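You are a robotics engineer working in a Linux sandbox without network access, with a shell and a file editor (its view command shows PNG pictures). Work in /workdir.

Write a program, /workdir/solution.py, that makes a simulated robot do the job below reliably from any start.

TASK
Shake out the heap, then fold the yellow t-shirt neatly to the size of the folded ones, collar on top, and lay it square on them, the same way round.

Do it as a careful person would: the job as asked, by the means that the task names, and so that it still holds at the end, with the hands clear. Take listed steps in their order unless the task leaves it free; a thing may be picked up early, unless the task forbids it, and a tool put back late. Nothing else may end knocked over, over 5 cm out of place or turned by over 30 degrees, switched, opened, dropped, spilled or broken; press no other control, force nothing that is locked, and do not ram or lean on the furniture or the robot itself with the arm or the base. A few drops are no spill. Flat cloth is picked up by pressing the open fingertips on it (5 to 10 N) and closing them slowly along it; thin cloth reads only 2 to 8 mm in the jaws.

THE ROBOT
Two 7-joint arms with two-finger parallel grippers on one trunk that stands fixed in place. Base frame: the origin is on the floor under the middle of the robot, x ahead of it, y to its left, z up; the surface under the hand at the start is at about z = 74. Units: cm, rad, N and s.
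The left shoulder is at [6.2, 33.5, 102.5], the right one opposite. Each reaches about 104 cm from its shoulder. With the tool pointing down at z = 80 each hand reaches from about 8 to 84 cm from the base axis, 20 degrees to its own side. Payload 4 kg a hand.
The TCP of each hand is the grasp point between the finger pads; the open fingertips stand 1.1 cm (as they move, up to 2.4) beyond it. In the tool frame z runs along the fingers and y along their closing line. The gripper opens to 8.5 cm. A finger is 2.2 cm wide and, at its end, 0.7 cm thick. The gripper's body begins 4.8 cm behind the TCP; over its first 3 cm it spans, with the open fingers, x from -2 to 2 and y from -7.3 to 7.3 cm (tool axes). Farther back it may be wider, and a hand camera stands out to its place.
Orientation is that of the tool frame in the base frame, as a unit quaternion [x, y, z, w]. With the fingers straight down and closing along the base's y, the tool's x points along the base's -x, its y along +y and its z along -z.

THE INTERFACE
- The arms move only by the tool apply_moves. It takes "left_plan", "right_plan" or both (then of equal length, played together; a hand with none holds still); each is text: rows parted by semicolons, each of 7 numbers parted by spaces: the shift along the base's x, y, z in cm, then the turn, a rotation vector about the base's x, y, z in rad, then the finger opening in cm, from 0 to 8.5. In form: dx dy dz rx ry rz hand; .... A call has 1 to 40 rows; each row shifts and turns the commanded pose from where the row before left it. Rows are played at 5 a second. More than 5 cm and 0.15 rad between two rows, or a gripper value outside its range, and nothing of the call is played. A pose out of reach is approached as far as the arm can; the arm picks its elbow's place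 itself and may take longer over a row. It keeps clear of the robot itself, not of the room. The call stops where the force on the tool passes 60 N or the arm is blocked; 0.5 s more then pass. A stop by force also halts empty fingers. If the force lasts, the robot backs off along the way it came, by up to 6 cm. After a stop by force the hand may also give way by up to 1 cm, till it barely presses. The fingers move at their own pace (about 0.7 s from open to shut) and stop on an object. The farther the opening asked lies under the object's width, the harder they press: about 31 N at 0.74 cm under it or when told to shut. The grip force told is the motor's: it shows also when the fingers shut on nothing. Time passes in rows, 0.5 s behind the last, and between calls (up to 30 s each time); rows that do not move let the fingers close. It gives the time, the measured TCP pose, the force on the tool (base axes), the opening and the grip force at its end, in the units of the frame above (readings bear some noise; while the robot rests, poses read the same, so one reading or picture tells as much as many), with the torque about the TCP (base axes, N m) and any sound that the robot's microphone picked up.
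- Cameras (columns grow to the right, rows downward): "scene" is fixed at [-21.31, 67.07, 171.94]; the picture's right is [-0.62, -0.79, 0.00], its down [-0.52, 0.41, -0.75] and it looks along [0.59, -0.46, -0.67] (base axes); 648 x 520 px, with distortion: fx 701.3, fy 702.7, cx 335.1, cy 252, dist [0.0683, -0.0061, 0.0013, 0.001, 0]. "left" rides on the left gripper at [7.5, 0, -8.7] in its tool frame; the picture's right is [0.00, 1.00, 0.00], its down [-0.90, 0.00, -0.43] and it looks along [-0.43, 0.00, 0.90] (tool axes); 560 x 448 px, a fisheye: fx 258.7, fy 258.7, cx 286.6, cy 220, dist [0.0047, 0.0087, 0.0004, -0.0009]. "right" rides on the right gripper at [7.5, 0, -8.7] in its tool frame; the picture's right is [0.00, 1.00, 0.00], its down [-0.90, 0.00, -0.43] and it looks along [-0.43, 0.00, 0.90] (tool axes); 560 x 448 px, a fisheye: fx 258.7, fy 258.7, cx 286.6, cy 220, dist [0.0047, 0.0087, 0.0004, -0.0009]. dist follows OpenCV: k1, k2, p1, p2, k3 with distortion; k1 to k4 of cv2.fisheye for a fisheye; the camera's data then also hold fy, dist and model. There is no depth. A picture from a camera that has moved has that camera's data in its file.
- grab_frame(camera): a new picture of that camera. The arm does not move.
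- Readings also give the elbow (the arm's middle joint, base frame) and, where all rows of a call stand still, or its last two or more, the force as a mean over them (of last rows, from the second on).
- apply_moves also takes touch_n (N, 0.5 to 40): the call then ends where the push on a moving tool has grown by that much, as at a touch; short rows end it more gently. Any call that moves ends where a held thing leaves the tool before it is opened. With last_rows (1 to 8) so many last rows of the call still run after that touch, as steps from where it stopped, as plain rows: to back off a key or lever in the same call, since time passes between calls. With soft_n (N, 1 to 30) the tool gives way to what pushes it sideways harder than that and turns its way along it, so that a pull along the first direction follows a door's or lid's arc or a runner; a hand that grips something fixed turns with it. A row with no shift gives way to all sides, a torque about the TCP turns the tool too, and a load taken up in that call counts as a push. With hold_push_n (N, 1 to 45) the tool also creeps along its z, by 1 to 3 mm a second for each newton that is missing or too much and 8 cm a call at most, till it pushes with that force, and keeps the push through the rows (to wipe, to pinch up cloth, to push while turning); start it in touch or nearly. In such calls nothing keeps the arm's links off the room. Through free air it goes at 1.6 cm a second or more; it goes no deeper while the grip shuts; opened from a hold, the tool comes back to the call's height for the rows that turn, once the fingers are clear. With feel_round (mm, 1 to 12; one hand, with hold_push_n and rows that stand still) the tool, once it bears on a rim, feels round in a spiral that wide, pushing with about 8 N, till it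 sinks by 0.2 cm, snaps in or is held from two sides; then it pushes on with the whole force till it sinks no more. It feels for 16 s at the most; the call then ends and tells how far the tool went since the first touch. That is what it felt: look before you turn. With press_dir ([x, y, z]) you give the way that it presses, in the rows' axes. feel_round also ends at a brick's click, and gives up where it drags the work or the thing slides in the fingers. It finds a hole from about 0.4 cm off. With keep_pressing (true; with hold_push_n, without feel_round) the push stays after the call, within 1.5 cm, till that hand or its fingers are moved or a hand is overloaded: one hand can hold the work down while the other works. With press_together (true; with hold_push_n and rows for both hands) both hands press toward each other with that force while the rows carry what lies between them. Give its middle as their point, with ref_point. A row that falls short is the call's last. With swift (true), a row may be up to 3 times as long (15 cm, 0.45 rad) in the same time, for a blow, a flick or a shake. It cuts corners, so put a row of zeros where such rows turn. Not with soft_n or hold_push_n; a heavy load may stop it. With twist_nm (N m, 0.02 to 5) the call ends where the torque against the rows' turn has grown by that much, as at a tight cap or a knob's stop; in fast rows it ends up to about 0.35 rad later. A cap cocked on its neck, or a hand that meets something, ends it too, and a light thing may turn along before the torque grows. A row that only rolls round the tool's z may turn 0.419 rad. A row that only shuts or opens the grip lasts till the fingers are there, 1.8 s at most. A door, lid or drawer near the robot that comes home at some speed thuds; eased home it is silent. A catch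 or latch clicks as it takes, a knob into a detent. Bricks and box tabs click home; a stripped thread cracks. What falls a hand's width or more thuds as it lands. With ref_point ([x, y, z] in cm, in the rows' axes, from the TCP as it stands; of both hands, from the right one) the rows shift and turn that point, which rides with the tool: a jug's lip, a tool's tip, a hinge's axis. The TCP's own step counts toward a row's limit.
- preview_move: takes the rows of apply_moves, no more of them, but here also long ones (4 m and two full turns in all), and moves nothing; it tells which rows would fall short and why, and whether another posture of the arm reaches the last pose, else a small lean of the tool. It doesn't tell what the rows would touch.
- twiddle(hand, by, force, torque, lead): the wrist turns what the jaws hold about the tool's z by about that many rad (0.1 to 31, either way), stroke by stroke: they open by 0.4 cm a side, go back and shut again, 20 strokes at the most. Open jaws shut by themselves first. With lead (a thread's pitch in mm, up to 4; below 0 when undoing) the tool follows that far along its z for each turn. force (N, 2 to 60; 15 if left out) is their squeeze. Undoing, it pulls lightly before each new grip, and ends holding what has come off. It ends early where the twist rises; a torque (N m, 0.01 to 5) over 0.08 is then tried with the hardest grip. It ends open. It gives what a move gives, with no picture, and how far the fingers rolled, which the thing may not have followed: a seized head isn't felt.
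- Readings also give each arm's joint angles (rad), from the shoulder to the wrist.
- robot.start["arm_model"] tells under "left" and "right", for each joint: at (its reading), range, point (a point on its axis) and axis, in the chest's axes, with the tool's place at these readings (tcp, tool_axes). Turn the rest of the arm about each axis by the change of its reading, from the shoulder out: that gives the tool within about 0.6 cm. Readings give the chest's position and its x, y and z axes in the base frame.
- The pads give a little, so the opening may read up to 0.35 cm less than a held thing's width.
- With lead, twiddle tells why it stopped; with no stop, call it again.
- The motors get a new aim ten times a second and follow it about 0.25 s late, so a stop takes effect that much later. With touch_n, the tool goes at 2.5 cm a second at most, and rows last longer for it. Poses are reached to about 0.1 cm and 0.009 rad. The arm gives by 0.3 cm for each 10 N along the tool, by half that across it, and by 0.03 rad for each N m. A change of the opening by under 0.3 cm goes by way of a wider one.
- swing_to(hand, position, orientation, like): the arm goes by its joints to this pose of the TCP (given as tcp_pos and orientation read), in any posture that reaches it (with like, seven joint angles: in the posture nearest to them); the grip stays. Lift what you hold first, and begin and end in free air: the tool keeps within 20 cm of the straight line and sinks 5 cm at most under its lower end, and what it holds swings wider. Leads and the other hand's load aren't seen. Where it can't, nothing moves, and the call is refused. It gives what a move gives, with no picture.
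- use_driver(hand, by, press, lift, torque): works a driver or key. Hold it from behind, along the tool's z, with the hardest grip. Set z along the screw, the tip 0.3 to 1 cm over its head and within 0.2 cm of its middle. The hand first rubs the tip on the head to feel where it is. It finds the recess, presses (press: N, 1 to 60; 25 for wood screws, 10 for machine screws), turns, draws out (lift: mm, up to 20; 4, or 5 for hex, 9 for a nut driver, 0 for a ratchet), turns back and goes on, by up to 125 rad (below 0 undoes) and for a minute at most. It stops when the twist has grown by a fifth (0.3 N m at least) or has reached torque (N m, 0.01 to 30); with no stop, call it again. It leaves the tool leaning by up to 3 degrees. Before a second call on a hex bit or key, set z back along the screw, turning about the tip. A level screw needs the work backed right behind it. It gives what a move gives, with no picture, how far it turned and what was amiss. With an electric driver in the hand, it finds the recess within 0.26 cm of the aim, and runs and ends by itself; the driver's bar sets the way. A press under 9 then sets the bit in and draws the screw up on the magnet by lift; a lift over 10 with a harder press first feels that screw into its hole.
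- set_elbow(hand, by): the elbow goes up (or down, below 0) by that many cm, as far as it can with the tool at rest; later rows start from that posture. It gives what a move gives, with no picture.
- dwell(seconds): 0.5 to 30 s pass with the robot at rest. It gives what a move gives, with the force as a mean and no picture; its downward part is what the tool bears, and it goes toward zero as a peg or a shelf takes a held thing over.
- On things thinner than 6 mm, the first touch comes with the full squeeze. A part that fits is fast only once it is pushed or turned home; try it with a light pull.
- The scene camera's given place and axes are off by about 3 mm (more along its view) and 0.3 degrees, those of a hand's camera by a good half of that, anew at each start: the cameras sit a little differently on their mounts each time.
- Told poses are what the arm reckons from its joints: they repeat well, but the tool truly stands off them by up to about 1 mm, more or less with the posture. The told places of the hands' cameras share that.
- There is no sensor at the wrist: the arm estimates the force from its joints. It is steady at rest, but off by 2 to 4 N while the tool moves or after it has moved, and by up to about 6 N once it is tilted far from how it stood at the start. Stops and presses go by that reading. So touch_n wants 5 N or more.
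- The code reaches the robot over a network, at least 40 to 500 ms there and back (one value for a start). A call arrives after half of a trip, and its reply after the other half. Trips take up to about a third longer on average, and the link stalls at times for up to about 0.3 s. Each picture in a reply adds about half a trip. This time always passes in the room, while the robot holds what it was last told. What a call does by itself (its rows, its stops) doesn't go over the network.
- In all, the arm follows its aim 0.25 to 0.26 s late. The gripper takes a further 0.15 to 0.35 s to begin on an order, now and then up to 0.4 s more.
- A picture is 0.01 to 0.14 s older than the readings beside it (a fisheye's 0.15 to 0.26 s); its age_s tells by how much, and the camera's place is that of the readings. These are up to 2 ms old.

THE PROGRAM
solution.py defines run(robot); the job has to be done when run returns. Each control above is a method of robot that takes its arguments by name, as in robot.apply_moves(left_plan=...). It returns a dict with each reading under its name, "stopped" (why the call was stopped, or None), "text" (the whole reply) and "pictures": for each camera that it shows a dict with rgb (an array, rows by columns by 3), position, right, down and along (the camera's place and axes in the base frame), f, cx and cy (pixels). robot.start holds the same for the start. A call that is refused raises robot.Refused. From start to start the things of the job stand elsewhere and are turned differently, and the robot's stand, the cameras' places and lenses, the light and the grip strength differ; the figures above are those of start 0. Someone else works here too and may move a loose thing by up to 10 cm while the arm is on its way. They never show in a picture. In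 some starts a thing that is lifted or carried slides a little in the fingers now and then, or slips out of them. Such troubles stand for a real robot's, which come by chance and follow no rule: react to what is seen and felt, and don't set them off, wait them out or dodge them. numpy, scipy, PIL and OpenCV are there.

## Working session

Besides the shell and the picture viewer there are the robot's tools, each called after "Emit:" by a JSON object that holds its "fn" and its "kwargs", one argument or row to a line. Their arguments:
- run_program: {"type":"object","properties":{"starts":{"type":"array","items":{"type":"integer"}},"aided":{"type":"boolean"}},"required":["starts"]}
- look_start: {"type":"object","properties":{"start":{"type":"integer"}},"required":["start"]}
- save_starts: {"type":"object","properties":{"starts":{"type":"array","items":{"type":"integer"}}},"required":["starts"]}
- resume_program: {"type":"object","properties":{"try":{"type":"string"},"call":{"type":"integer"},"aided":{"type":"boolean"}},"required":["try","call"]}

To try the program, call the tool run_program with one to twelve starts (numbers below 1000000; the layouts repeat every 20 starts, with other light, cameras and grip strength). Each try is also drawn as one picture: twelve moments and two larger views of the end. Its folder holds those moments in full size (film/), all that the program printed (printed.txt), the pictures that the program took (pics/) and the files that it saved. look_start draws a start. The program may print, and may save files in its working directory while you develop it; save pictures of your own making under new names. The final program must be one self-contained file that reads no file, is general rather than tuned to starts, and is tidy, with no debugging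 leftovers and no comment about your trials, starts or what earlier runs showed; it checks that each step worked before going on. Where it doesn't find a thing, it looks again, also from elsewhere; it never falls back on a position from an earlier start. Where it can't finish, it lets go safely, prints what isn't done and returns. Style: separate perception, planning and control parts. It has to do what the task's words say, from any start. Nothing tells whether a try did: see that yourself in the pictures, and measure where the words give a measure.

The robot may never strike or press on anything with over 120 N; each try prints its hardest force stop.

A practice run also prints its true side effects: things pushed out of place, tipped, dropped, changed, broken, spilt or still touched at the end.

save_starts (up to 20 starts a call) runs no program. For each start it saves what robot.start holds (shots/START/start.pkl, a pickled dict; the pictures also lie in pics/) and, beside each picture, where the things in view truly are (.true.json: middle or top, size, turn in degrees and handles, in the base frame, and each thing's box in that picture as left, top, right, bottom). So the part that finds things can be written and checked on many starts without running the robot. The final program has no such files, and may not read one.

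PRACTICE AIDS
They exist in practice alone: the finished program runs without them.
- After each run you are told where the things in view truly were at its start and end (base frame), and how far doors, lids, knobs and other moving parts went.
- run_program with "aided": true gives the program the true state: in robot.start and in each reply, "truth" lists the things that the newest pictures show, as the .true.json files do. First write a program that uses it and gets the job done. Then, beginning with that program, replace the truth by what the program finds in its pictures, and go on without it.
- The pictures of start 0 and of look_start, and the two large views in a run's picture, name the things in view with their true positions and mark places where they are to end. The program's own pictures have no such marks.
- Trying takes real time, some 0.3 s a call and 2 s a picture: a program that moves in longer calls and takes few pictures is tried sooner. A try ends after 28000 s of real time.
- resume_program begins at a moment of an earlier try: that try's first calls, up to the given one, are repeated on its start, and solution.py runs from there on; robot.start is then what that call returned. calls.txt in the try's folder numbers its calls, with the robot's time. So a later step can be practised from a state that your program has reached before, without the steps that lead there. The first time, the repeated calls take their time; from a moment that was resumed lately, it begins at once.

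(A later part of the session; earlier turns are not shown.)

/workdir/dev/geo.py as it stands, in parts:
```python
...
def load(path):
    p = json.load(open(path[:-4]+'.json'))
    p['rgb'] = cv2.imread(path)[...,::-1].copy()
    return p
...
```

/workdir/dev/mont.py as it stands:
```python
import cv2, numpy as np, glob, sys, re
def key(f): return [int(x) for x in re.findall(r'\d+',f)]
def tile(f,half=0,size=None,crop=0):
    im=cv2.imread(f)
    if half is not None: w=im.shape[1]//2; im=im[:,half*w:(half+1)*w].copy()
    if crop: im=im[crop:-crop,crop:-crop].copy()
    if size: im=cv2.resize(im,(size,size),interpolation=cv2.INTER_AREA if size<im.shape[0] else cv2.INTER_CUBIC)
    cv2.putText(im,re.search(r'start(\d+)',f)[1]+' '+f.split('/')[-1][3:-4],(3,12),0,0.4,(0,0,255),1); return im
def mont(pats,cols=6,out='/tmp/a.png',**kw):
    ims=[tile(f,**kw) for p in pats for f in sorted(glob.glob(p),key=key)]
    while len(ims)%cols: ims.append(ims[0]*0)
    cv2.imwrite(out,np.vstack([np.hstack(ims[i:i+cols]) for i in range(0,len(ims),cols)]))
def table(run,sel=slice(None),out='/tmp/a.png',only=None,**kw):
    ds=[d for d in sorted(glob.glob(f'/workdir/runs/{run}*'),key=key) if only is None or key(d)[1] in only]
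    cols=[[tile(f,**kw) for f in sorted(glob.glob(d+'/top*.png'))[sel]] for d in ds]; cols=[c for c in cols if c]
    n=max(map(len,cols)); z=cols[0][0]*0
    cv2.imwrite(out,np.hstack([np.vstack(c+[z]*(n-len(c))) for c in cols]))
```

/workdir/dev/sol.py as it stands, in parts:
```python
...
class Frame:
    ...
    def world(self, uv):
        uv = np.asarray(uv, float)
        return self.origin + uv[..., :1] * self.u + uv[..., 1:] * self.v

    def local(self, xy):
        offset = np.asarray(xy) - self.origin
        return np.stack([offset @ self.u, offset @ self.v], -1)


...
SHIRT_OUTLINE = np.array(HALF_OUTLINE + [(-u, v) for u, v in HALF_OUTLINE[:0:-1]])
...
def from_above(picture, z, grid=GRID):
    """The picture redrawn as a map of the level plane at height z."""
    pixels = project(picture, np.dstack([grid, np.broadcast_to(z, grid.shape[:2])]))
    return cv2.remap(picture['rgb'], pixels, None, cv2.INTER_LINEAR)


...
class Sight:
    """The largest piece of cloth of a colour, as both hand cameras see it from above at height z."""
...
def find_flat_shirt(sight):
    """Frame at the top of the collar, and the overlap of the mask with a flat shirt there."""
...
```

```bash
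cd /workdir; sed -n 335,400p dev/sol.py; cat dev/kin.py; cat runs/007_start19/solution.py; cat runs/006_start0/solution.py
```

```text
def arm_shape(hand, pose):
    """Balls (x, y, z, radius) along an arm with its elbow up, and how far it is beyond its limits."""
    axes, shoulder = pose.axes(), SHOULDER[hand]
    wrist = pose.tip - HAND_LENGTH * axes[:, 2]
    span = np.linalg.norm(wrist - shoulder)
    along = (wrist - shoulder) / span
    inner = min((UPPER_ARM ** 2 - FOREARM ** 2 + span ** 2) / (2 * span), UPPER_ARM)
    elbow = shoulder + inner * along + math.sqrt(UPPER_ARM ** 2 - inner ** 2) * unit([0, 0, 1] - along[2] * along)
    bend = math.degrees(math.acos(np.clip(unit(wrist - elbow) @ axes[:, 2], -1, 1)))
    links = np.c_[np.r_[np.linspace(shoulder, elbow, 7)[:-1], np.linspace(elbow, wrist, 6)], np.full(12, 7.0)]
    balls = np.c_[pose.tip + HAND_BALLS[:, :3] @ axes.T, HAND_BALLS[:, 3]]
    roll = abs(pose.yaw - middle_yaw(hand, wrist))
    excess = [span - 68, 30 - span, (bend - 102) / 3, (roll - 140) / 5, TABLE + 2 - (balls[1:, 2] - balls[1:, 3]).min()]
    return np.vstack([balls, links]), np.maximum(excess, 0)


def strain(poses):
    """Terms that are zero while the poses are well within reach and the arms well apart."""
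    balls, terms = zip(*(arm_shape(hand, pose) for hand, pose in poses.items()))
    terms = list(terms)
    if len(balls) == 2:
        a, b = balls
        gaps = np.linalg.norm(a[:, None, :3] - b[:, :3], axis=2) - a[:, None, 3] - b[:, 3]
        terms.append([0.7 * np.linalg.norm(np.maximum(5 - gaps, 0))])
    return np.concatenate(terms)


def eased(poses, level=False):
    """The poses with the hands leant as little as reach and clearance ask for, and the strain left.

    With level, a hand only leans about its closing line, so that both fingertips touch down together.
    """
    ways = {hand: heading(pose.yaw)[None] if level else np.eye(2) for hand, pose in poses.items()}

    def leant(amounts):
        return {hand: replace(pose, lean=pose.lean + amount @ ways[hand])
                for (hand, pose), amount in zip(poses.items(), np.split(amounts, len(poses)))}

    start = np.zeros(sum(map(len, ways.values())))
    if not strain(poses).any():
        return poses, 0.0
    fit = least_squares(lambda amounts: np.r_[strain(leant(amounts)), amounts / 18], start,
                        x_scale=10.0, diff_step=None, ftol=1e-3, max_nfev=25)
    return leant(fit.x), float(np.linalg.norm(fit.fun))


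@dataclass
class Grasp:
    """A pinch: the point between the open fingers, their closing line, and how the hand slides as they shut."""
    point: np.ndarray
    closing: np.ndarray
    opening: float = 3.0
    slide: float = 0.0


def edge_grasp(point, outward, bite=2.2, opening=3.0):
    """One finger stands just outside an edge, the other bite cm inside it."""
    return Grasp(point + (opening / 2 - bite) * outward, outward, opening, -0.9)


def corner_grasp(corner, turn=0):
    return Grasp(corner.point - 1.6 * corner.outward, heading(bearing(corner.outward) + turn), 4.0, -1.0)


import numpy as np, pickle
from scipy.spatial.transform import Rotation as Rot
from scipy.optimize import least_squares
from ctl import down
S=pickle.load(open('/workdir/shots/0/start.pkl','rb'))
CH=np.array(S['chest position'])
def rodr(a,t):
    K=np.array([[0,-a[2],a[1]],[a[2],0,-a[0]],[-a[1],a[0],0]]); return np.eye(3)+np.sin(t)*K+(1-np.cos(t))*K@K
def fk(h,q,full=False):
    m=S['arm_model'][h]; R=np.eye(3); t=np.zeros(3); P=[];A=[]
    for i in range(7):
        a=np.array(m['axis'][i]); a=a/np.linalg.norm(a); p=np.array(m['point'][i])
        P.append(R@p+t+CH);A.append(R@a)
        Ri=rodr(a,q[i]-m['at'][i]); t=t+R@(p-Ri@p); R=R@Ri
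    p=R@np.array(m['tcp'])+t+CH; Rt=R@np.array(m['tool_axes']).T
    return (p,Rt,np.array(P),np.array(A)) if full else (p,Rt)
def ik(h,p,r,q0,iters=60):
    lo,hi=np.array(S['arm_model'][h]['range']).T; q=np.array(q0,float); Rd=r.as_matrix()
    for _ in range(iters):
        pp,R,P,A=fk(h,q,True)
        e=np.r_[(np.array(p)-pp)/30,Rot.from_matrix(Rd@R.T).as_rotvec()]
        if np.linalg.norm(e)<1e-3: break
        J=np.vstack([np.cross(A,pp-P).T/30,A.T])
        free=np.ones(7,bool)
        for _ in range(3):
            Jf=J*free; dq=Jf.T@np.linalg.solve(Jf@Jf.T+1e-3*np.eye(6),e)
            bad=((q+dq>hi)&(q>=hi-1e-6))|((q+dq<lo)&(q<=lo+1e-6))
            if not (bad&free).any(): break
            free&=~bad
        dq*=min(1,0.2/max(abs(dq).max(),1e-9)); q=np.clip(q+dq,lo,hi)
    return q,np.linalg.norm(e[:3])*30,np.linalg.norm(e[3:])
if __name__=='__main__':
    print(fk('left',[1.136,0.571,1.56,0.979,-0.654,2.051,-3.065]))
    for h in ['left','right']:
      for pitch in [0,-30,-60]:
        print(h,'pitch',pitch,' max z; cols y=',list(range(-30,71,20)))
        for x in [25,35,45,55,65,75]:
            row=[]
            for y in range(-30,71,20):
                q=S['arm_model'][h]['at']; best=0
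                for z in range(76,165,4):
                    q,ep,er=ik(h,[x,y,z],down(0,pitch),q)
                    if ep<.3 and er<.02: best=z
                    elif best: break
                row.append(best)
            print(x,row)
import sys
sys.path.insert(0,'/workdir/dev')
from harness import *
from sol import *
STARTS=[6,12,19,26,32,39,46,52,59,66,72,79]
A=np.array
def quick_flat(arms):
    C=lambda p: Corner(A(p)+1.6*unit(A(p)-[45,13]),unit(A(p)-[45,13]),0.3)
    hang_by_two(arms,{'left':C([42.2,20.5]),'right':C([50.5,6.])})
    for i in range(3):
        sight=arms.look(); hem,fit=find_hem(sight); shirt,ov=find_flat_shirt(sight); log('see',sight.area,sight.print_area,fit,ov)
        if ov>0.84 and sight.print_area<2 and abs(nearest_angle(shirt.angle,-90)+90)<10: break
        lay_by_hem(arms,sight,hem,sight.print_area>2)
    return sight,shirt
def carried(start,F,G,z,lean=(0,0)):
    """poses that keep their place in frame F, mirrored into frame G"""
    turn=nearest_angle(G.angle-F.angle-180,90)
    return {h:Pose([*G.world([-F.local(p.tip[:2])[0],0]),z],p.yaw+turn,lean) for h,p in start.items()}
def run(robot):
    k=STARTS.index(START); TR=[0,0,0,1,1,1,2,2,3,3,4,4][k]
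    OPT.update(hem=1,bite=2.2,rebite=2); log('TR',TR)
    arms=Arms(Proxy(robot))
    pile=find_folded(arms.pictures((44,-22),36),'pink'); log(pile,[t for t in robot.start['truth'] if 'pink' in t['name']])
    try:
        sight,shirt=quick_flat(arms)
        for side in (1,-1): fold_side(arms,sight,shirt,side,8.7)
        sight=arms.look((47,18),38,TABLE+.7); strip,size=top_frame(sight,shirt.angle); log('strip',strip,size)
        B=strip
        if TR<4:
            fold_in_half(arms,sight,strip,19.6)
            sight=arms.look((47,26),34,TABLE+1); B,size=top_frame(sight,strip.angle); log('bundle',B,size)
        L=size[1]; P=pile.frame; turn=nearest_angle(P.angle-B.angle-180,90)
        if TR==0: grasps={'right':edge_grasp(B.world([0,L]),B.v,3.3,4.5)}
        elif TR==1: grasps={'right':edge_grasp(B.world([0,L]),B.v,3.3,5)}
        elif TR==2: grasps={h:edge_grasp(B.world([SIDE[h]*(size[0]/2-1),L-1]),unit(B.v+SIDE[h]*B.u),3.3,4.5) for h in HANDS}
        else:
            edge=B.local(sight.outline)
            grasps={h:edge_grasp(B.world([SIDE[h]*6.8,edge[abs(edge[:,0]-SIDE[h]*6.8)<1,1].min()]),-B.v,3.0,4) for h in HANDS}
        hands=list(grasps)
        if len(hands)==1: arms.move([{'left':Pose([42,52,112],-180)}],step=11)
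        cost,poses=grasp_poses(grasps,turn+40); log('cost',cost)
        if TR==1:
            g=grasps['right']; p=poses['right']; ln=-25*B.v; w=5.
            def lower(w,s,z):   # lower fingertip at s beyond the fold, z over the table
                q=Pose([0,0,0],p.yaw,ln); ax=q.axes(); cl=ax[:,1]*np.sign(ax[:2,1]@B.v)
                off=cl*w/2+ax[:,2]*(finger_reach(w)-TIP)
                return {'right':Pose(np.r_[B.world([0,L+s]),TABLE+z]-off,p.yaw,ln)}
            arms.move([lower(w,1.5,12)],step=11,grip=w); arms.move([lower(w,1.5,.9)],step=3.5)
            arms.play({'right':[[0]*6+[w]]*4},hold_push_n=5)
            z=arms.pose('right').tip[2]-lower(w,1.5,0)['right'].tip[2]; log('z',z)
            arms.move([lower(w,-1,z+.05)],step=1)
            for ww in (3.5,2,0): arms.follow([lower(max(ww,.6),-1.3,z+.05)],grip=ww)
            arms.play({'right':[[0]*7]})
        else: arms.pinch(grasps,poses,thickness=1.0,push=9)
        start=arms.poses(hands); hang=L-1.5
        F=Frame(B.world([0,L-1.5 if TR<3 else 3.5]),B.angle)
        def at(c,share,z,lean=(0,0)):
            G=Frame(A(c,float),B.angle+share*turn)
            return {h:Pose([*G.world([F.local(p.tip[:2])[0],0]),z],p.yaw+share*turn,lean) for h,p in start.items()}
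        on=lambda s,z,lean=0: at(P.world([0,-s]),1,pile.z+z,-lean*P.v)
        mid=B.world([0,L/2]); H=pile.size[1]/2+.2
        if TR<3:
            path=[at((F.origin+mid)/2,0,TABLE+10),at(mid,0,TABLE+hang+4),at([52,5],.5,pile.z+hang+5),on(16,hang+4)]
            lay=[on(15,hang-2),on(5,hang-7),on(-4,6),on(-H+2.5,2.2),on(-H+1.5,1.3)]; away=1.5*P.v
        elif TR==3:
            hang=L-4
            path=[at((F.origin+mid)/2,0,TABLE+10),at(mid,0,TABLE+hang+4),at([46,5],.5,pile.z+hang+5),on(-9,hang+4)]
            lay=[on(-10,hang+.5),on(-6,hang-2),on(1,6),on(H-5,2.2),on(H-3.8,1.3)]; away=-1.5*P.v
        else:
            hang=L-4
            path=[at(B.world([0,10]),0,TABLE+18),at(mid,0,TABLE+hang+4),at([48,3],.5,pile.z+hang+3),on(7,hang+3)]
            lay=[on(7,hang),on(-8,hang-15),on(-8,13),on(-4,11),on(1,6),on(H-5,2.2),on(H-3.8,1.3)]; away=-1.5*P.v
        arms.move(ease_path(path),tolerance=3); arms.check_hold(hands)
        arms.move(ease_path(lay),step=3.5)
        arms.let_go(hands,away=away,opening=3.5)
    except Setback as e:
        log('SETBACK',e); recover(arms)
    Sight(arms.pictures(pile.frame.origin+[0,4],36),pile.z+1)
import sys
sys.path.insert(0,'/workdir/dev')
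from harness import *
def run(robot):
    k=[0,1,2,4,6,7,8,9,12,13,16,19].index(START)
    sol.OPT.update(hem=k%2, bite=(2.2,1.6,2.2)[k%3])
    log('OPT',sol.OPT)
    arms=sol.Arms(Proxy(robot))
    sol.spread(arms,rounds=6)
```

```bash
cd /workdir/dev; python3 -c "
from mont import *
table('006',size=130)"; nproc; free -g
```

```text
2
               total        used        free      shared  buff/cache   available
Mem:               3           0           3           0           0           3
Swap:              0           0           0
```

View /tmp/a.png

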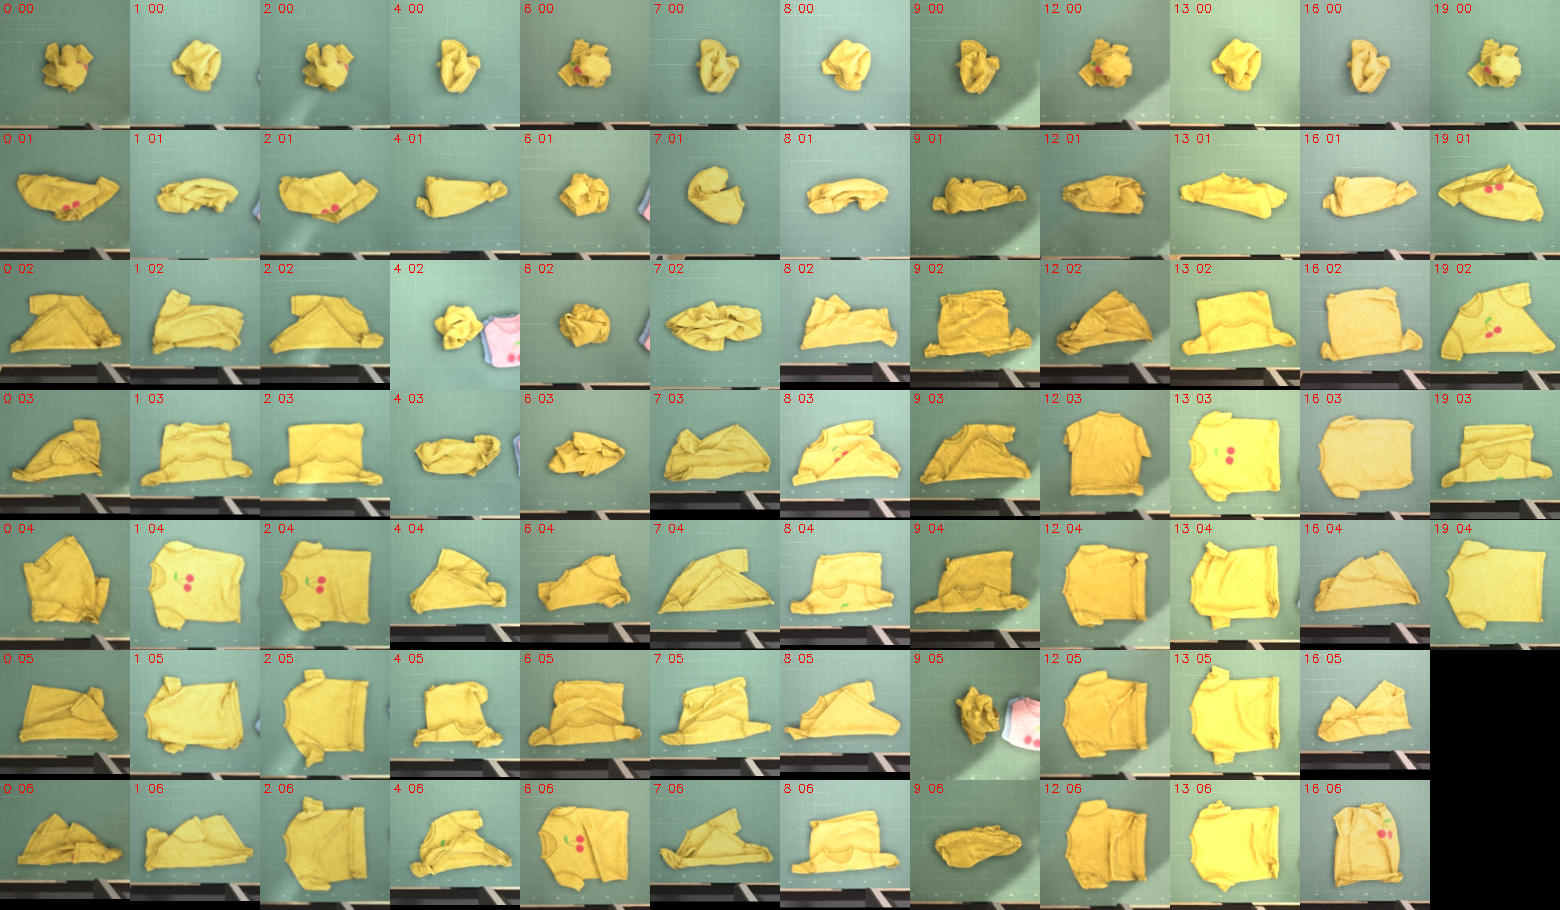

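```bash
cd /workdir/dev; python3 -c "
import pickle,numpy as np
np.set_printoptions(precision=2,suppress=True,linewidth=200)
for i in range(20):
    S=pickle.load(open(f'/workdir/shots/{i}/start.pkl','rb'))
    print(i,*[f\"{np.array(S[h+'_tcp_pos']).round().astype(int)} {np.array(S[h+'_joint angles'])} e{np.array(S[h+'_elbow']).round().astype(int)}\" for h in ('left','right')],S['chest position'])
m=S['arm_model']
for h in m: 
    if h in('left','right'): print(h,np.array(m[h]['axis'])[:2],np.array(m[h]['point'])[:2])
"; grep -h "pictures" ../runs/007_start*/log.txt | grep -o "l:.*" | sed -e 's/F\[[^]]*\] o[0-9.]* g[0-9]*//g' -e 's/  */ /g' | awk 'NR%3==0' | head -24; head -5 ../runs/007_start6/log.txt | cut -c1-600
```

```text
0 [ 47  41 103] [ 0.35  0.32  0.76  1.59 -0.23  1.32 -2.71] e[ 19  29 142] [ 38  -1 105] [ 0.75  0.35 -0.07  1.42  0.02  1.37  2.33] e[ 17 -24 142] [0.01, 0.0, 102.49]
1 [ 53  40 101] [ 0.24  0.46  0.6   1.46 -0.26  1.3  -2.76] e[ 24  29 140] [ 45 -10 104] [ 0.16  0.41 -0.55  1.43  0.21  1.36  2.42] e[ 22 -31 141] [0.01, 0.0, 102.47]
2 [ 45  44 103] [ 0.14  0.26  0.55  1.64 -0.14  1.29 -2.72] e[ 17  32 143] [ 54  -8 101] [ 0.23  0.62 -0.48  1.17  0.28  1.41  2.47] e[ 30 -28 137] [-0.02, 0.01, 102.48]
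3 [ 50  38 105] [ 0.5   0.41  0.91  1.48 -0.33  1.41 -2.72] e[ 22  25 141] [ 38  -2 103] [ 0.75  0.33 -0.03  1.5   0.01  1.31  2.36] e[ 16 -24 142] [-0.01, 0.01, 102.5]
4 [ 47  41 104] [ 0.61  0.45  1.22  1.57 -0.43  1.42 -2.5 ] e[ 22  23 140] [ 45  -7 110] [ 0.39  0.41 -0.31  1.21  0.12  1.55  2.46] e[ 21 -27 141] [0.01, -0.0, 102.47]
5 [ 51  47 104] [ 0.26  0.48  0.91  1.41 -0.38  1.44 -2.49] e[ 26  29 139] [ 37  -3 103] [ 0.67  0.32 -0.12  1.51  0.04  1.31  2.35] e[ 17 -25 142] [-0.01, -0.01, 102.47]
6 [ 46  30 106] [ 2.26 -0.68  1.48  1.61  0.68  1.6   2.36] e[ 24  52 136] [ 45 -10 110] [ 0.27  0.35 -0.39  1.27  0.13  1.54  2.5 ] e[ 20 -30 142] [-0.02, -0.02, 102.5]
7 [ 43  33 106] [-0.94  0.63 -1.62  1.61  0.63  1.57  2.45] e[ 19  53 137] [ 38  -2 104] [ 0.73  0.33 -0.06  1.47  0.02  1.35  2.35] e[ 16 -24 142] [0.01, -0.0, 102.49]
8 [ 43  33 110] [ 1.06  0.38  1.53  1.56 -0.39  1.56 -2.68] e[ 15  19 141] [ 38  -2 111] [ 0.77  0.31 -0.01  1.3   0.    1.54  2.37] e[ 16 -25 143] [0.0, -0.01, 102.47]
9 [ 52  55 102] [-0.12  0.52  0.56  1.3  -0.27  1.4  -2.48] e[ 27  36 139] [ 45  -8 103] [ 0.28  0.44 -0.44  1.41  0.19  1.34  2.41] e[ 23 -29 141] [0.01, 0.01, 102.48]
10 [ 50  37 106] [ 0.6   0.47  1.11  1.42 -0.41  1.5  -2.65] e[ 22  23 140] [ 37  -5 105] [ 0.59  0.28 -0.19  1.51  0.06  1.35  2.36] e[ 16 -27 143] [0.0, -0.01, 102.49]
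11 [ 48  36 101] [ 0.72  0.47  1.18  1.65 -0.44  1.32 -2.61] e[ 21  21 140] [ 46  -6 102] [ 0.41  0.45 -0.28  1.39  0.13  1.33  2.44] e[ 23 -26 141] [0.02, 0.01, 102.48]
12 [ 46  43 108] [ 0.59  0.4   1.23  1.5  -0.38  1.51 -2.51] e[ 20  24 141] [ 38  -2 102] [ 0.72  0.34 -0.07  1.52  0.02  1.28  2.35] e[ 17 -24 142] [0.01, -0.0, 102.5]
13 [ 57  52 100] [ 0.02  0.64  0.72  1.21 -0.41  1.43 -2.49] e[ 32  33 136] [ 38  -3 110] [0.76 0.29 0.   1.35 0.   1.5  2.39] e[ 15 -25 143] [-0.01, -0.0, 102.48]
14 [ 51  37 100] [ 0.5   0.46  0.89  1.56 -0.36  1.3  -2.7 ] e[ 23  25 140] [ 45  -7 111] [ 0.41  0.4  -0.27  1.17  0.1   1.59  2.48] e[ 21 -27 141] [-0.01, 0.01, 102.49]
15 [ 46  43 103] [ 0.36  0.31  0.81  1.63 -0.24  1.29 -2.64] e[ 19  29 142] [ 45  -9 106] [ 0.37  0.38 -0.28  1.37  0.1   1.41  2.5 ] e[ 21 -28 142] [-0.02, 0.0, 102.47]
16 [ 43  34 111] [ 1.07  0.37  1.56  1.54 -0.37  1.59 -2.66] e[ 15  20 142] [ 38  -3 107] [ 0.7   0.3  -0.08  1.42  0.02  1.42  2.36] e[ 16 -25 143] [-0.01, 0.0, 102.47]
17 [ 52  51 104] [ 0.07  0.51  0.74  1.33 -0.34  1.43 -2.48] e[ 27  32 139] [ 38   0 105] [ 0.78  0.35 -0.02  1.41  0.01  1.38  2.34] e[ 17 -23 142] [-0.02, -0.01, 102.5]
18 [ 45  43 103] [ 0.21  0.28  0.61  1.63 -0.17  1.29 -2.71] e[ 18  31 143] [ 37  -4 108] [ 0.66  0.28 -0.11  1.42  0.03  1.44  2.37] e[ 16 -26 143] [-0.01, -0.01, 102.49]
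19 [ 49  40 109] [ 0.19  0.31  0.52  1.37 -0.15  1.5  -2.83] e[ 19  31 142] [ 38  -1 106] [ 0.79  0.33  0.01  1.4  -0.    1.41  2.36] e[ 16 -24 142] [-0.01, 0.0, 102.47]
left [[ 0.    0.   -1.  ]
 [ 0.19  0.98  0.  ]] [[  6.    33.   -12.84]
 [  6.1   33.53   0.  ]]
right [[ 0.    0.    1.  ]
 [-0.71  0.7   0.  ]] [[  6.   -33.   -12.84]
 [  6.38 -33.38   0.  ]]
l:[ 46. -8. 110.] y-180 ln[ 3 -3] e[ 24 18 137] r:[ 46.1 -35.9 110. ] y-180 ln[0 0] e[ 16 -29 143] 
l:[ 49. 32. 112.] y-180 ln[0 0] e[ 18 34 143] r:[ 48.9 4. 112. ] y-180 ln[4 4] e[ 25 -21 138] 
l:[ 46. -8. 110.] y-180 ln[ 4 -4] e[ 24 17 137] r:[ 46.1 -36. 110. ] y-180 ln[0 0] e[ 15 -34 144] 
l:[ 46.1 -8.1 110. ] y-180 ln[ 3 -3] e[ 20 12 136] r:[ 46.1 -36. 110. ] y-180 ln[0 0] e[ 15 -33 144] 
l:[ 49.1 32.1 111.9] y-180 ln[0 0] e[ 18 27 142] r:[ 48.9 4. 112. ] y-180 ln[5 5] e[ 24 -20 138] 
l:[ 46. -8. 110.] y-180 ln[ 4 -3] e[ 19 12 137] r:[ 46. -36. 109.9] y-180 ln[0 0] e[ 15 -30 144] 
l:[ 43.3 -10.5 110.1] y-180 ln[ 3 -4] e[ 19 13 137] r:[ 43.3 -38.6 109.9] y-180 ln[0 0] e[ 12 -32 144] 
l:[ 46. -8. 110.] y-180 ln[ 3 -3] e[ 19 12 136] r:[ 46. -36.1 110. ] y-180 ln[0 0] e[ 15 -33 144] 
l:[ 48. -9.8 110. ] y-180 ln[ 6 -7] e[ 25 18 137] r:[ 47.9 -37.8 110. ] y-180 ln[0 0] e[ 17 -33 143] 
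l:[ 47.9 30. 117.9] y-180 ln[3 0] e[ 16 30 143] r:[ 48. 2. 118.] y-180 ln[9 7] e[ 19 -20 140] 
l:[ 49. 40. 108.] y-180 ln[0 0] e[ 18 40 142] r:[ 49. 12.1 108. ] y-180 ln[7 8] e[ 24 -16 136] 
l:[ 48. 30. 118.1] y-180 ln[3 0] e[ 16 27 143] r:[ 48. 2. 117.9] y-180 ln[9 7] e[ 20 -22 140] 
l:[ 46.1 -11.2 110. ] y-180 ln[ 6 -6] e[ 33 20 132] r:[ 46.1 -39.2 110. ] y-180 ln[0 0] e[ 15 -33 144] 
l:[ 48. 30. 118.1] y-180 ln[3 0] e[ 16 28 143] r:[ 48. 2. 118.] y-180 ln[9 7] e[ 22 -24 140] 
[    0] TR 0
[    4] #1 t=3.9 pictures l:[ 45.9   3.8 108. ] y-236 ln[ 3 -3] F[1 1 1] o8.53 g0 e[ 33  34 135] r:[ 45.7 -29.5 109.4] y-135 ln[0 0] F[ 0 -1  0] o8.53 g0 e[ 14 -32 144] 
[    4]    TEXT ['left hand out of reach, approached as far as the arm can: row 9 (row 9: joint 1 at its end (1 is at the shoulder); short by 2.4 cm and 0.192 rad)']
```

```bash
cd /workdir/runs; sed -n 400,425p ../dev/sol.py; for d in 006_start* 007_start*; do grep -H -E "setback|SETBACK|TEXT|STOP" $d/log.txt | grep -v "joint 6 at its end" | sed -e 's/log.txt:\[ *[0-9]*\]//' -e 's/hand out of reach, approached as far as the arm can//g' | grep -v "touch" | cut -c1-210; done | head -50
```

```text
def grasp_poses(grasps, turn=0.0):
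    """Least strained poses for the grasps, with room for the wrists to turn on by so much."""
    options = []
    for flips in itertools.product((0, 180), repeat=len(grasps)):
        poses = {}
        for (hand, grasp), flip in zip(grasps.items(), flips):
            yaw = nearest_angle(bearing(grasp.closing) - 90 + flip, middle_yaw(hand, grasp.point) - turn / 2)
            poses[hand] = Pose([*grasp.point, TABLE], yaw)
        poses, cost = eased(poses, level=True)
        for hand, pose in poses.items():
            roll = pose.yaw - middle_yaw(hand, pose.tip)
            cost += (max(abs(roll), abs(roll + turn)) / 130) ** 4
        options.append((cost, poses))
    return min(options, key=lambda option: option[0])


def pair_poses(start, middle, direction, span, z, lean=(0, 0)):
    """Both hands span apart about a middle, the left one in that direction; the wrists turn along."""
    turn = direction - nearest_angle(bearing(start['left'].tip - start['right'].tip), 90)
    return {hand: Pose([*(middle + SIDE[hand] * span / 2 * heading(direction)), z], start[hand].yaw + turn, lean)
            for hand in HANDS}


# ------------------------------------------------------------------- control

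006_start0/ #36 t=94.9 hang_by_two/spread l:[ 46.3  35.9 118.9] y-174 ln[ 4 -1] F[ 0 -3  0] o0.48 g3 e[ 14  38 144] r:[ 49.6  -2.  119. ] y-144 ln[10  9] F[1 4 1] o0.24 g30 e[ 18 -22 141] STOP stopped in row 4 
006_start0/ #50 t=130.5 hang_by_two/spread l:[ 46.8  30.2 118.6] y-149 ln[ 4 -1] F[ 0 -3  0] o0.53 g4 e[ 15  36 143] r:[ 49.1   4.1 119. ] y-73 ln[13 13] F[0 3 1] o0.24 g31 e[ 18 -22 141] STOP stopped in row 4 
006_start0/ #64 t=165.6 hang_by_two/spread l:[ 46.4  35.2 118.6] y-201 ln[ 4 -1] F[ 0 -4 -1] o0.41 g7 e[ 14  39 143] r:[ 49.6  -1.1 119. ] y-76 ln[10  9] F[0 1 1] o0.36 g31 e[ 19 -23 141] STOP stopped in row 4 
006_start0/ #78 t=200.0 hang_by_two/spread l:[ 46.2  38.  118.7] y-204 ln[3 0] F[ 0 -2 -1] o0.24 g31 e[ 14  40 143] r:[ 49.9  -3.8 118.9] y-155 ln[10  8] F[2 4 0] o0.29 g31 e[ 17 -20 141] STOP stopped in row 5 
006_start1/ #22 t=51.5 hang_by_two/spread l:[ 46.6  33.7 118.9] y-192 ln[3 0] F[ 2 -3  0] o0.41 g8 e[ 15  38 143] r:[ 49.4  -0.1 118.6] y-169 ln[12 10] F[ 0  2 -1] o0.36 g24 e[ 16 -20 141] STOP stopped in row 5
006_start1/ #36 t=88.3 hang_by_two/spread l:[ 46.1  38.6 118.9] y-196 ln[ 4 -1] F[ 1 -2  0] o0.41 g6 e[ 14  37 144] r:[ 49.9  -4.6 118.5] y-146 ln[12 12] F[ 1  3 -1] o0.27 g23 e[ 15 -24 143] STOP stopped in row
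006_start1/ #74 t=175.4 hang_by_two/spread l:[ 46.1  39.1 118.9] y-170 ln[4 0] F[ 0 -4  0] o0.27 g24 e[ 15  31 144] r:[ 49.8  -5.4 118.5] y-147 ln[9 7] F[0 4 0] o0.27 g24 e[ 22 -29 141] STOP stopped in row 5 (r
006_start12/ #22 t=53.9 hang_by_two/spread l:[ 46.4  36.  118.7] y-145 ln[3 0] F[ 2 -1 -1] o0.4 g26 e[ 14  34 144] r:[ 49.7  -2.1 118.5] y-165 ln[11  9] F[-1  5  2] o0.48 g4 e[ 16 -21 141] STOP stopped in row 7
006_start12/ #36 t=87.8 hang_by_two/spread l:[ 46.8  30.8 118.6] y-220 ln[ 4 -1] F[ 0 -1 -2] o0.32 g26 e[ 14  35 144] r:[ 49.1   3.2 118.8] y-86 ln[13 13] F[0 3 0] o0.28 g26 e[ 17 -21 142] STOP stopped in row 5
006_start13/ #22 t=49.2 hang_by_two/spread l:[ 46.   38.6 118.7] y-139 ln[3 0] F[ 0 -4  0] o0.51 g3 e[ 14  33 144] r:[ 49.7  -4.6 118.8] y-155 ln[10  7] F[-2  2 -1] o0.39 g23 e[ 18 -21 141] STOP stopped in row 
006_start16/ #22 t=49.1 hang_by_two/spread l:[ 46.3  35.8 118.9] y-152 ln[4 0] F[ 1 -5  0] o0.53 g34 e[ 14  37 144] r:[ 49.5  -2.1 118.5] y-203 ln[10  8] F[ 2  2 -2] o0.3 g34 e[ 17 -20 141] STOP stopped in row 
006_start16/ #48 t=112.1 hang_by_two/spread l:[ 46.1  38.1 118.9] y-192 ln[3 0] F[ 0 -5  0] o0.42 g7 e[ 14  37 144] r:[ 49.8  -4.3 118.5] y-178 ln[9 7] F[ 0  4 -1] o0.27 g34 e[ 20 -25 141] STOP stopped in row 5
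006_start16/ #62 t=141.8 hang_by_two/spread l:[ 46.4  34.4 119. ] y-159 ln[4 0] F[ 0 -4  0] o0.46 g34 e[ 14  35 144] r:[ 49.5  -0.7 118.5] y-131 ln[10  9] F[ 0  4 -2] o0.27 g34 e[ 21 -25 141] STOP stopped in ro
006_start16/ #76 t=178.6 hang_by_two/spread l:[ 46.9  29.6 119. ] y-188 ln[ 4 -1] F[-1 -1  1] o0.27 g34 e[ 15  35 144] r:[ 48.9   4.1 118.5] y-56 ln[14 14] F[ 0  3 -2] o0.3 g5 e[ 21 -26 141] STOP stopped in row
006_start19/ #22 t=53.2 hang_by_two/spread l:[ 45.9  39.2 118.5] y-149 ln[3 0] F[-1 -2 -2] o0.23 g44 e[ 14  37 144] r:[ 49.9  -5.1 118.6] y-45 ln[9 6] F[-1  2  0] o0.29 g44 e[ 23 -29 141] STOP stopped in row 5 
006_start19/ #36 t=89.5 hang_by_two/spread l:[ 46.1  38.5 118.9] y-179 ln[3 0] F[ 0 -3  0] o0.23 g44 e[ 14  37 144] r:[ 49.9  -4.8 118.5] y-165 ln[8 6] F[ 0  2 -1] o0.32 g15 e[ 19 -23 141] STOP stopped in row 3
006_start2/ #22 t=51.8 hang_by_two/spread l:[ 46.1  39.  118.9] y-221 ln[4 0] F[ 1 -3  0] o0.32 g39 e[ 14  39 143] r:[ 49.7  -5.3 118.5] y-160 ln[10  8] F[0 4 0] o0.4 g12 e[ 17 -23 142] STOP stopped in row 7 (r
006_start2/ #36 t=84.4 hang_by_two/spread l:[ 46.1  38.4 118.9] y-187 ln[4 0] F[ 1 -3  0] o0.4 g36 e[ 14  38 144] r:[ 49.7  -4.5 118.7] y-130 ln[10  7] F[ 0  4 -1] o0.24 g39 e[ 18 -22 142] STOP stopped in row 6
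006_start4/ #22 t=52.9 hang_by_two/spread l:[ 46.3  37.9 118.7] y-225 ln[4 0] F[ 0  1 -1] o0.0 g19 e[ 14  39 143] r:[ 49.7  -4.1 118.7] y-189 ln[10  8] F[ 0  1 -1] o0.56 g3 e[ 16 -20 141] STOP stopped in row 7 
006_start4/ >>> setback the cloth is not in the fingers
006_start4/ #49 t=110.5 hang_by_two/spread l:[ 46.5  33.5 118.7] y-192 ln[4 0] F[ 2 -2  0] o0.47 g23 e[ 14  33 144] r:[ 49.1   0.6 118.6] y-150 ln[12 11] F[-1  4 -1] o0.65 g10 e[ 17 -21 141] STOP stopped in row
006_start4/ #63 t=141.2 hang_by_two/spread l:[ 46.5  34.4 118.6] y-191 ln[4 0] F[ 1 -2  0] o0.43 g5 e[ 14  34 144] r:[ 49.5  -0.5 118.6] y-93 ln[12 10] F[-1  4  0] o0.56 g17 e[ 17 -23 142] STOP stopped in row 6
006_start4/ #77 t=171.1 hang_by_two/spread l:[ 46.1  37.5 118.8] y-252 ln[ 3 -1] F[ 0 -2 -1] o0.31 g23 e[ 14  34 144] r:[ 49.7  -3.6 118.7] y-142 ln[11  9] F[-1  4 -1] o0.4 g23 e[ 16 -22 142] STOP stopped in ro
006_start6/    TEXT ['left : row 3 (row 3: joint 1 at its end (1 is at the shoulder); short by 1.8 cm and 0.0 rad)']
006_start6/ >>> setback the arms stopped 62 cm short: None
006_start6/ >>> setback the cloth is not in the fingers
006_start6/    TEXT ['left : row 3 (row 3: joint 1, 6 at its end (1 is at the shoulder); short by 2.0 cm and 0.0 rad)']
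006_start6/ #47 t=103.1 hang_by_two/spread l:[ 46.6  32.9 118.9] y-172 ln[4 0] F[ 1 -2  0] o0.36 g44 e[ 17  43 142] r:[ 49.3   1.1 118.7] y-169 ln[12 11] F[ 0  3 -1] o0.6 g9 e[ 17 -19 141] STOP stopped in row 4
006_start6/ #61 t=132.1 hang_by_two/spread l:[ 46.1  38.9 118.9] y-236 ln[ 4 -1] F[ 2 -3  0] o0.23 g44 e[ 18  51 139] r:[ 49.7  -4.8 118.9] y-138 ln[11 10] F[-1  4  0] o0.31 g44 e[ 16 -23 142] STOP stopped in r
006_start6/    TEXT ['left : row 12 (row 12: joint 1 at its end (1 is at the shoulder); short by 1.9 cm and 0.0 rad)']
006_start6/ >>> setback the arms stopped 8 cm short: None
006_start6/    TEXT ['left : row 2 (row 2: joint 1 at its end (1 is at the shoulder); short by 2.3 cm and 0.0 rad)']
006_start7/ #35 t=86.5 hang_by_two/spread l:[ 46.   38.  118.5] y-176 ln[3 0] F[-1 -3  0] o0.28 g26 e[ 14  32 144] r:[ 49.7  -3.5 118.7] y-205 ln[10  8] F[-2  4  1] o0.4 g26 e[ 16 -19 141] STOP stopped in row 5
006_start7/ #63 t=149.9 hang_by_two/spread l:[ 46.   39.7 118.7] y-172 ln[4 0] F[ 0 -2 -1] o0.45 g26 e[ 14  33 144] r:[ 49.9  -5.5 118.9] y-154 ln[9 7] F[-2  4  0] o0.25 g26 e[ 17 -20 141] STOP stopped in row 4
006_start8/ #22 t=57.6 hang_by_two/spread l:[ 46.4  35.2 118.8] y-196 ln[3 0] F[ 2 -3  1] o0.23 g44 e[ 14  38 143] r:[ 49.4  -1.1 118.7] y-178 ln[12 10] F[-2  4  2] o0.32 g44 e[ 17 -22 142] STOP stopped in row 
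006_start8/ #36 t=95.2 hang_by_two/spread l:[ 46.1  37.8 118.8] y-208 ln[4 0] F[ 2 -2  0] o0.27 g19 e[ 14  39 143] r:[ 49.7  -4.  118.8] y-34 ln[11  9] F[-1  3  0] o0.4 g14 e[ 20 -27 142] STOP stopped in row 7 
006_start8/ #50 t=132.2 hang_by_two/spread l:[ 46.1  37.6 119. ] y-170 ln[3 0] F[ 2 -3  0] o0.23 g44 e[ 14  38 144] r:[ 49.8  -3.7 118.8] y-166 ln[10  7] F[-1  4  1] o0.48 g7 e[ 18 -22 141] STOP stopped in row 
006_start8/ #78 t=197.2 hang_by_two/spread l:[ 46.1  38.5 118.8] y-225 ln[3 0] F[ 3 -3  0] o0.27 g43 e[ 14  35 144] r:[ 49.8  -4.5 118.8] y-140 ln[10  7] F[-1  4  2] o0.27 g44 e[ 18 -23 142] STOP stopped in row
006_start9/ #22 t=46.8 hang_by_two/spread l:[ 46.   38.1 118.8] y-139 ln[3 0] F[ 0 -2  0] o0.53 g5 e[ 14  34 144] r:[ 49.8  -4.2 118.9] y-213 ln[10  8] F[1 3 0] o0.49 g5 e[ 17 -21 141] STOP stopped in row 6 (ri
006_start9/ #36 t=78.7 hang_by_two/spread l:[ 46.1  37.9 118.9] y-160 ln[4 0] F[-1 -1  0] o0.32 g22 e[ 14  33 144] r:[ 49.8  -3.9 118.7] y-162 ln[10  7] F[2 2 0] o0.38 g22 e[ 18 -22 141] STOP stopped in row 5 (
006_start9/ #50 t=105.1 hang_by_two/spread l:[ 46.   39.5 118.9] y-190 ln[4 0] F[-1 -3  1] o0.24 g22 e[ 14  34 144] r:[ 49.8  -5.6 118.7] y-168 ln[8 7] F[1 4 1] o0.45 g22 e[ 18 -23 141] STOP stopped in row 4 (r
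006_start9/ >>> setback the cloth is not in the fingers
007_start12/ SETBACK the cloth is not in the fingers
007_start19/ #10 t=31.9 hang_by_two/quick_flat l:[ 46.3  37.1 118.9] y-185 ln[ 4 -1] F[ 0 -1 -2] o0.2 g43 e[ 14  34 144] r:[ 49.6  -3.2 118.5] y-167 ln[14 14] F[-1  0 -1] o0.29 g44 e[ 14 -25 143] STOP stopped i
007_start26/ #10 t=27.4 hang_by_two/quick_flat l:[ 46.2  38.1 118.9] y-186 ln[ 4 -1] F[ 2 -4  1] o0.24 g22 e[ 14  34 144] r:[ 49.7  -4.2 118.5] y-168 ln[14 14] F[ 0  3 -2] o0.31 g22 e[ 16 -29 143] STOP stopped 
007_start26/    TEXT ['right : row 11 (row 11: joint 4 at its end (1 is at the shoulder); short by 3.6 cm and 0.297 rad)']
007_start26/ SETBACK the arms stopped 4 cm short: None
007_start26/    TEXT ['right : row 2 (row 2: joint 4 at its end (1 is at the shoulder); short by 3.4 cm and 0.0 rad)']
007_start32/ #10 t=31.8 hang_by_two/quick_flat l:[ 46.3  37.3 118.9] y-184 ln[ 4 -1] F[0 0 0] o0.2 g27 e[ 15  30 143] r:[ 49.7  -3.3 118.9] y-167 ln[14 14] F[1 3 0] o0.29 g26 e[ 16 -28 143] STOP stopped in row 
007_start39/ SETBACK the cloth is not in the fingers
```

View /workdir/start0/pics/000_scene.png

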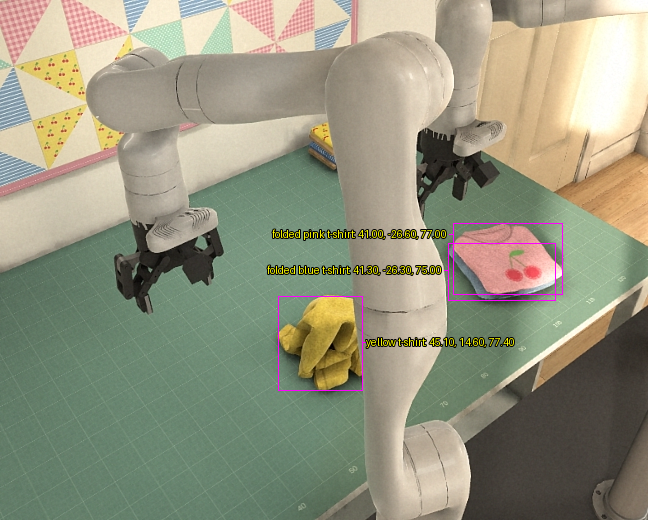

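```bash
cd /workdir/dev; cat > /tmp/q.py <<'E'
import sys,glob,pickle,re; sys.path.insert(0,'/workdir/dev')
from sol import *
from mont import key
out=[]
for f in sorted(glob.glob('/workdir/runs/00[67]*/sight*.pkl'),key=key):
    P,z=pickle.load(open(f,'rb'))
    if abs(z-74.4)>.01: continue
    s=Sight(P,z)
    if s.area<850: continue
    sh,ov=find_flat_shirt(s)
    if ov<0.78: continue
    l=sh.local(s.points); e=sh.local(s.outline)
    L=[e[abs(e[:,0]-u)<1,1].max() for u in(-11,0,11)]
    W=[np.ptp(e[abs(e[:,1]-v)<1,0]) for v in(22,28,34)]
    sl=[((l[:,0]*k>15)&(l[:,1]<24)).sum()/25 for k in(1,-1)]; re_=[(l[:,0]*k).max() for k in (1,-1)]
    n=200;uv=(np.mgrid[:n,:n][::-1].transpose(1,2,0)-[100,10])/4
    v=from_above(P[0],z,sh.world(uv))[...,::-1].copy()
    cv2.polylines(v,[np.round(SHIRT_OUTLINE*4+[100,10]).astype('i4')],True,(255,0,0),1)
    nm='%d_%d_%d'%tuple(key(f)); cv2.putText(v,nm,(2,196),0,.4,(0,0,255),1); out.append(v)
    print(nm,'A',round(s.area),'ov %.2f'%ov,'ang %.0f'%sh.angle,'L',np.round(L,1),'W',np.round(W,1),'sl',np.round(sl),np.round(re_,1),'pr',round(s.print_area))
while len(out)%7: out.append(out[0]*0)
cv2.imwrite('/tmp/a.png',np.vstack([np.hstack(out[i:i+7]) for i in range(0,len(out),7)]))
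E
python3 /tmp/q.py
```

```text
6_1_4 A 1041 ov 0.85 ang 264 L [37.6 36.3 36.7] W [28.5 27.9 26.7] sl [ 9. 33.] [16.3 18.6] pr 13
6_1_5 A 921 ov 0.78 ang 268 L [38.6 38.3 36.6] W [24.4 25.8 26.7] sl [0. 2.] [15.2 15.5] pr 0
6_2_4 A 1009 ov 0.84 ang 266 L [35.9 34.9 34.9] W [28.6 28.6 29.1] sl [14. 30.] [16.7 18.7] pr 16Traceback (most recent call last):
  File "/tmp/q.py", line 14, in <module>
    W=[np.ptp(e[abs(e[:,1]-v)<1,0]) for v in(22,28,34)]
       ~~~~~~^^^^^^^^^^^^^^^^^^^^^^
    return _methods._ptp(a, axis=axis, out=out, **kwargs)
           ~~~~~~~~~~~~~^^^^^^^^^^^^^^^^^^^^^^^^^^^^^^^^^
    umr_maximum(a, axis, None, out, keepdims),
    ~~~~~~~~~~~^^^^^^^^^^^^^^^^^^^^^^^^^^^^^^
ValueError: zero-size array to reduction operation maximum which has no identity
```

View /tmp/a.png

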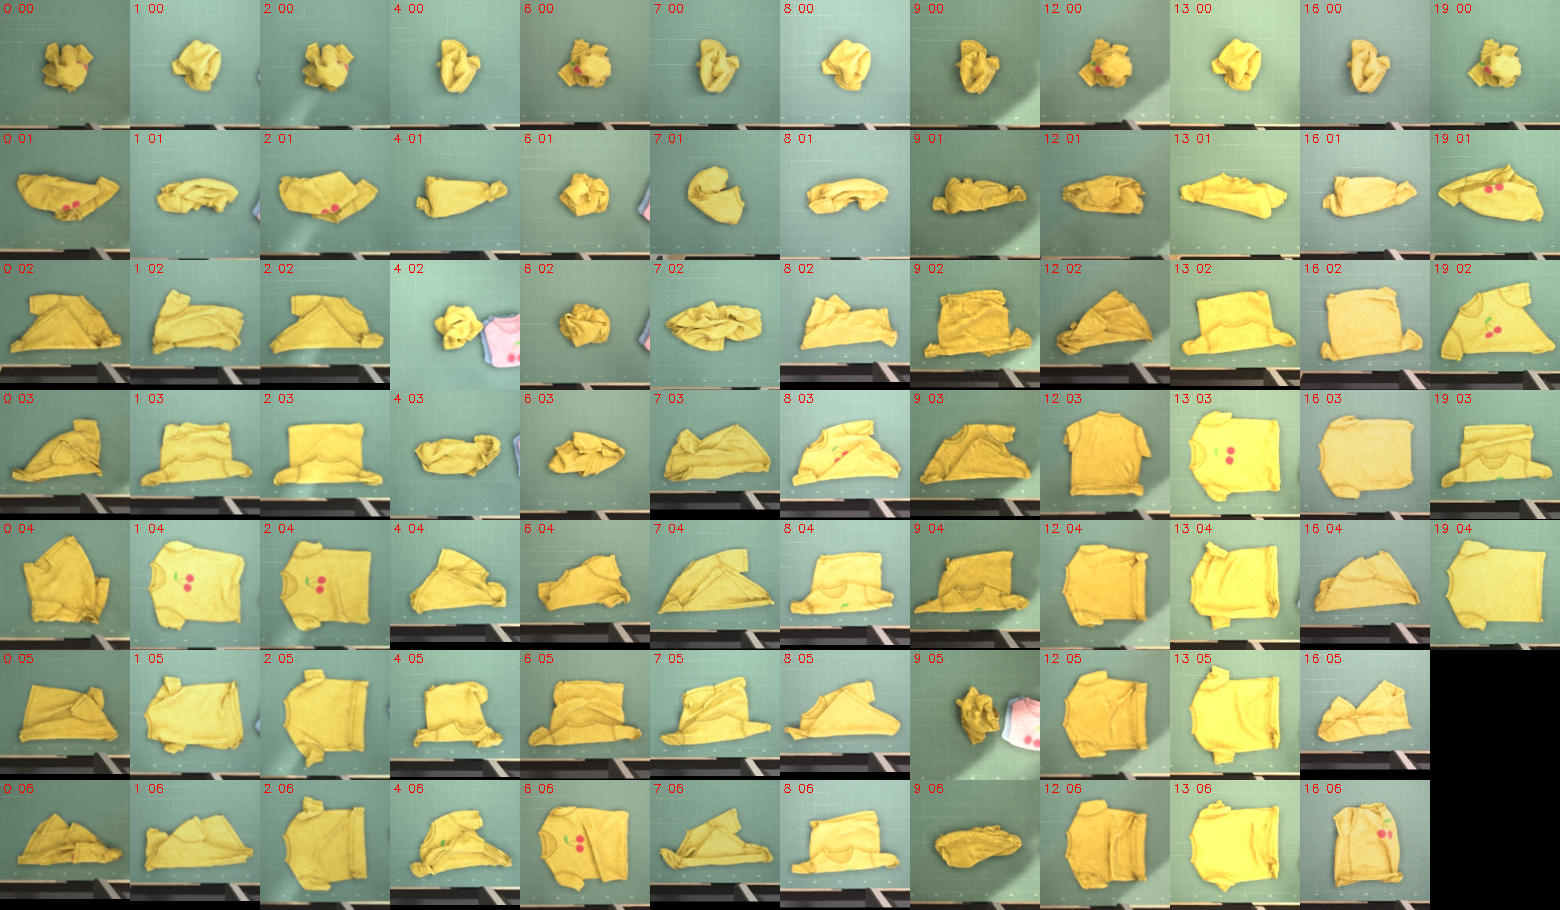

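```bash
cd /workdir/dev; sed -i 's/for v in(22,28,34)\]/for v in(21,26,min(L)-2.5)]/' /tmp/q.py; python3 /tmp/q.py
```

```text
6_1_4 A 1041 ov 0.85 ang 264 L [37.6 36.3 36.7] W [28.6 28.2 26.8] sl [ 9. 33.] [16.3 18.6] pr 13
6_1_5 A 921 ov 0.78 ang 268 L [38.6 38.3 36.6] W [24.2 25.4 26.6] sl [0. 2.] [15.2 15.5] pr 0
6_2_4 A 1009 ov 0.84 ang 266 L [35.9 34.9 34.9] W [28.5 28.7 29.1] sl [14. 30.] [16.7 18.7] pr 16
6_2_5 A 915 ov 0.78 ang 269 L [31.8 31.6 32.4] W [28.6 28.4 28.2] sl [24. 33.] [18.2 20.7] pr 0
6_6_6 A 984 ov 0.82 ang 266 L [36.6 35.7 35.3] W [28.5 28.6 27.9] sl [ 0. 32.] [14.7 19.1] pr 16
6_13_3 A 1004 ov 0.84 ang 269 L [35.1 35.1 34.3] W [29.  28.4 28. ] sl [18. 23.] [17.1 18.4] pr 15
6_13_4 A 918 ov 0.79 ang 274 L [34.5 34.8 34.8] W [27.1 27.4 28.5] sl [ 8. 13.] [17.4 17.2] pr 0
6_13_5 A 1004 ov 0.85 ang 277 L [33.6 35.  35.8] W [28.5 28.1 28. ] sl [41. 21.] [20.8 17.8] pr 0
6_13_6 A 972 ov 0.82 ang 276 L [33.5 34.8 35.3] W [28.5 28.1 27.9] sl [22.  9.] [18.4 17.4] pr 0
6_16_3 A 1008 ov 0.85 ang 273 L [36.9 36.4 38. ] W [28.1 28.1 26.4] sl [ 6. 15.] [16.1 17. ] pr 0
6_19_4 A 1109 ov 0.92 ang 267 L [38.8 38.3 38.5] W [28.9 28.8 28.1] sl [17. 28.] [17.2 18.3] pr 0
7_19_3 A 1095 ov 0.91 ang 270 L [38.2 38.  38.1] W [28.8 28.4 27.4] sl [25. 28.] [18.1 18.1] pr 0
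7_32_3 A 1064 ov 0.88 ang 265 L [38.1 38.4 37.3] W [27.9 27.3 27.1] sl [ 4. 44.] [15.6 19.2] pr 0
7_66_3 A 1015 ov 0.85 ang 263 L [37.3 36.4 36.1] W [28.  27.7 27.2] sl [ 7. 27.] [15.9 18.3] pr 0
7_72_3 A 1077 ov 0.90 ang 269 L [38.3 37.9 38. ] W [28.6 28.4 27.2] sl [13. 26.] [16.9 17.8] pr 0
7_79_3 A 1072 ov 0.88 ang 269 L [37.8 37.1 37.5] W [28.2 27.8 26.8] sl [21. 30.] [17.7 18.5] pr 0
```

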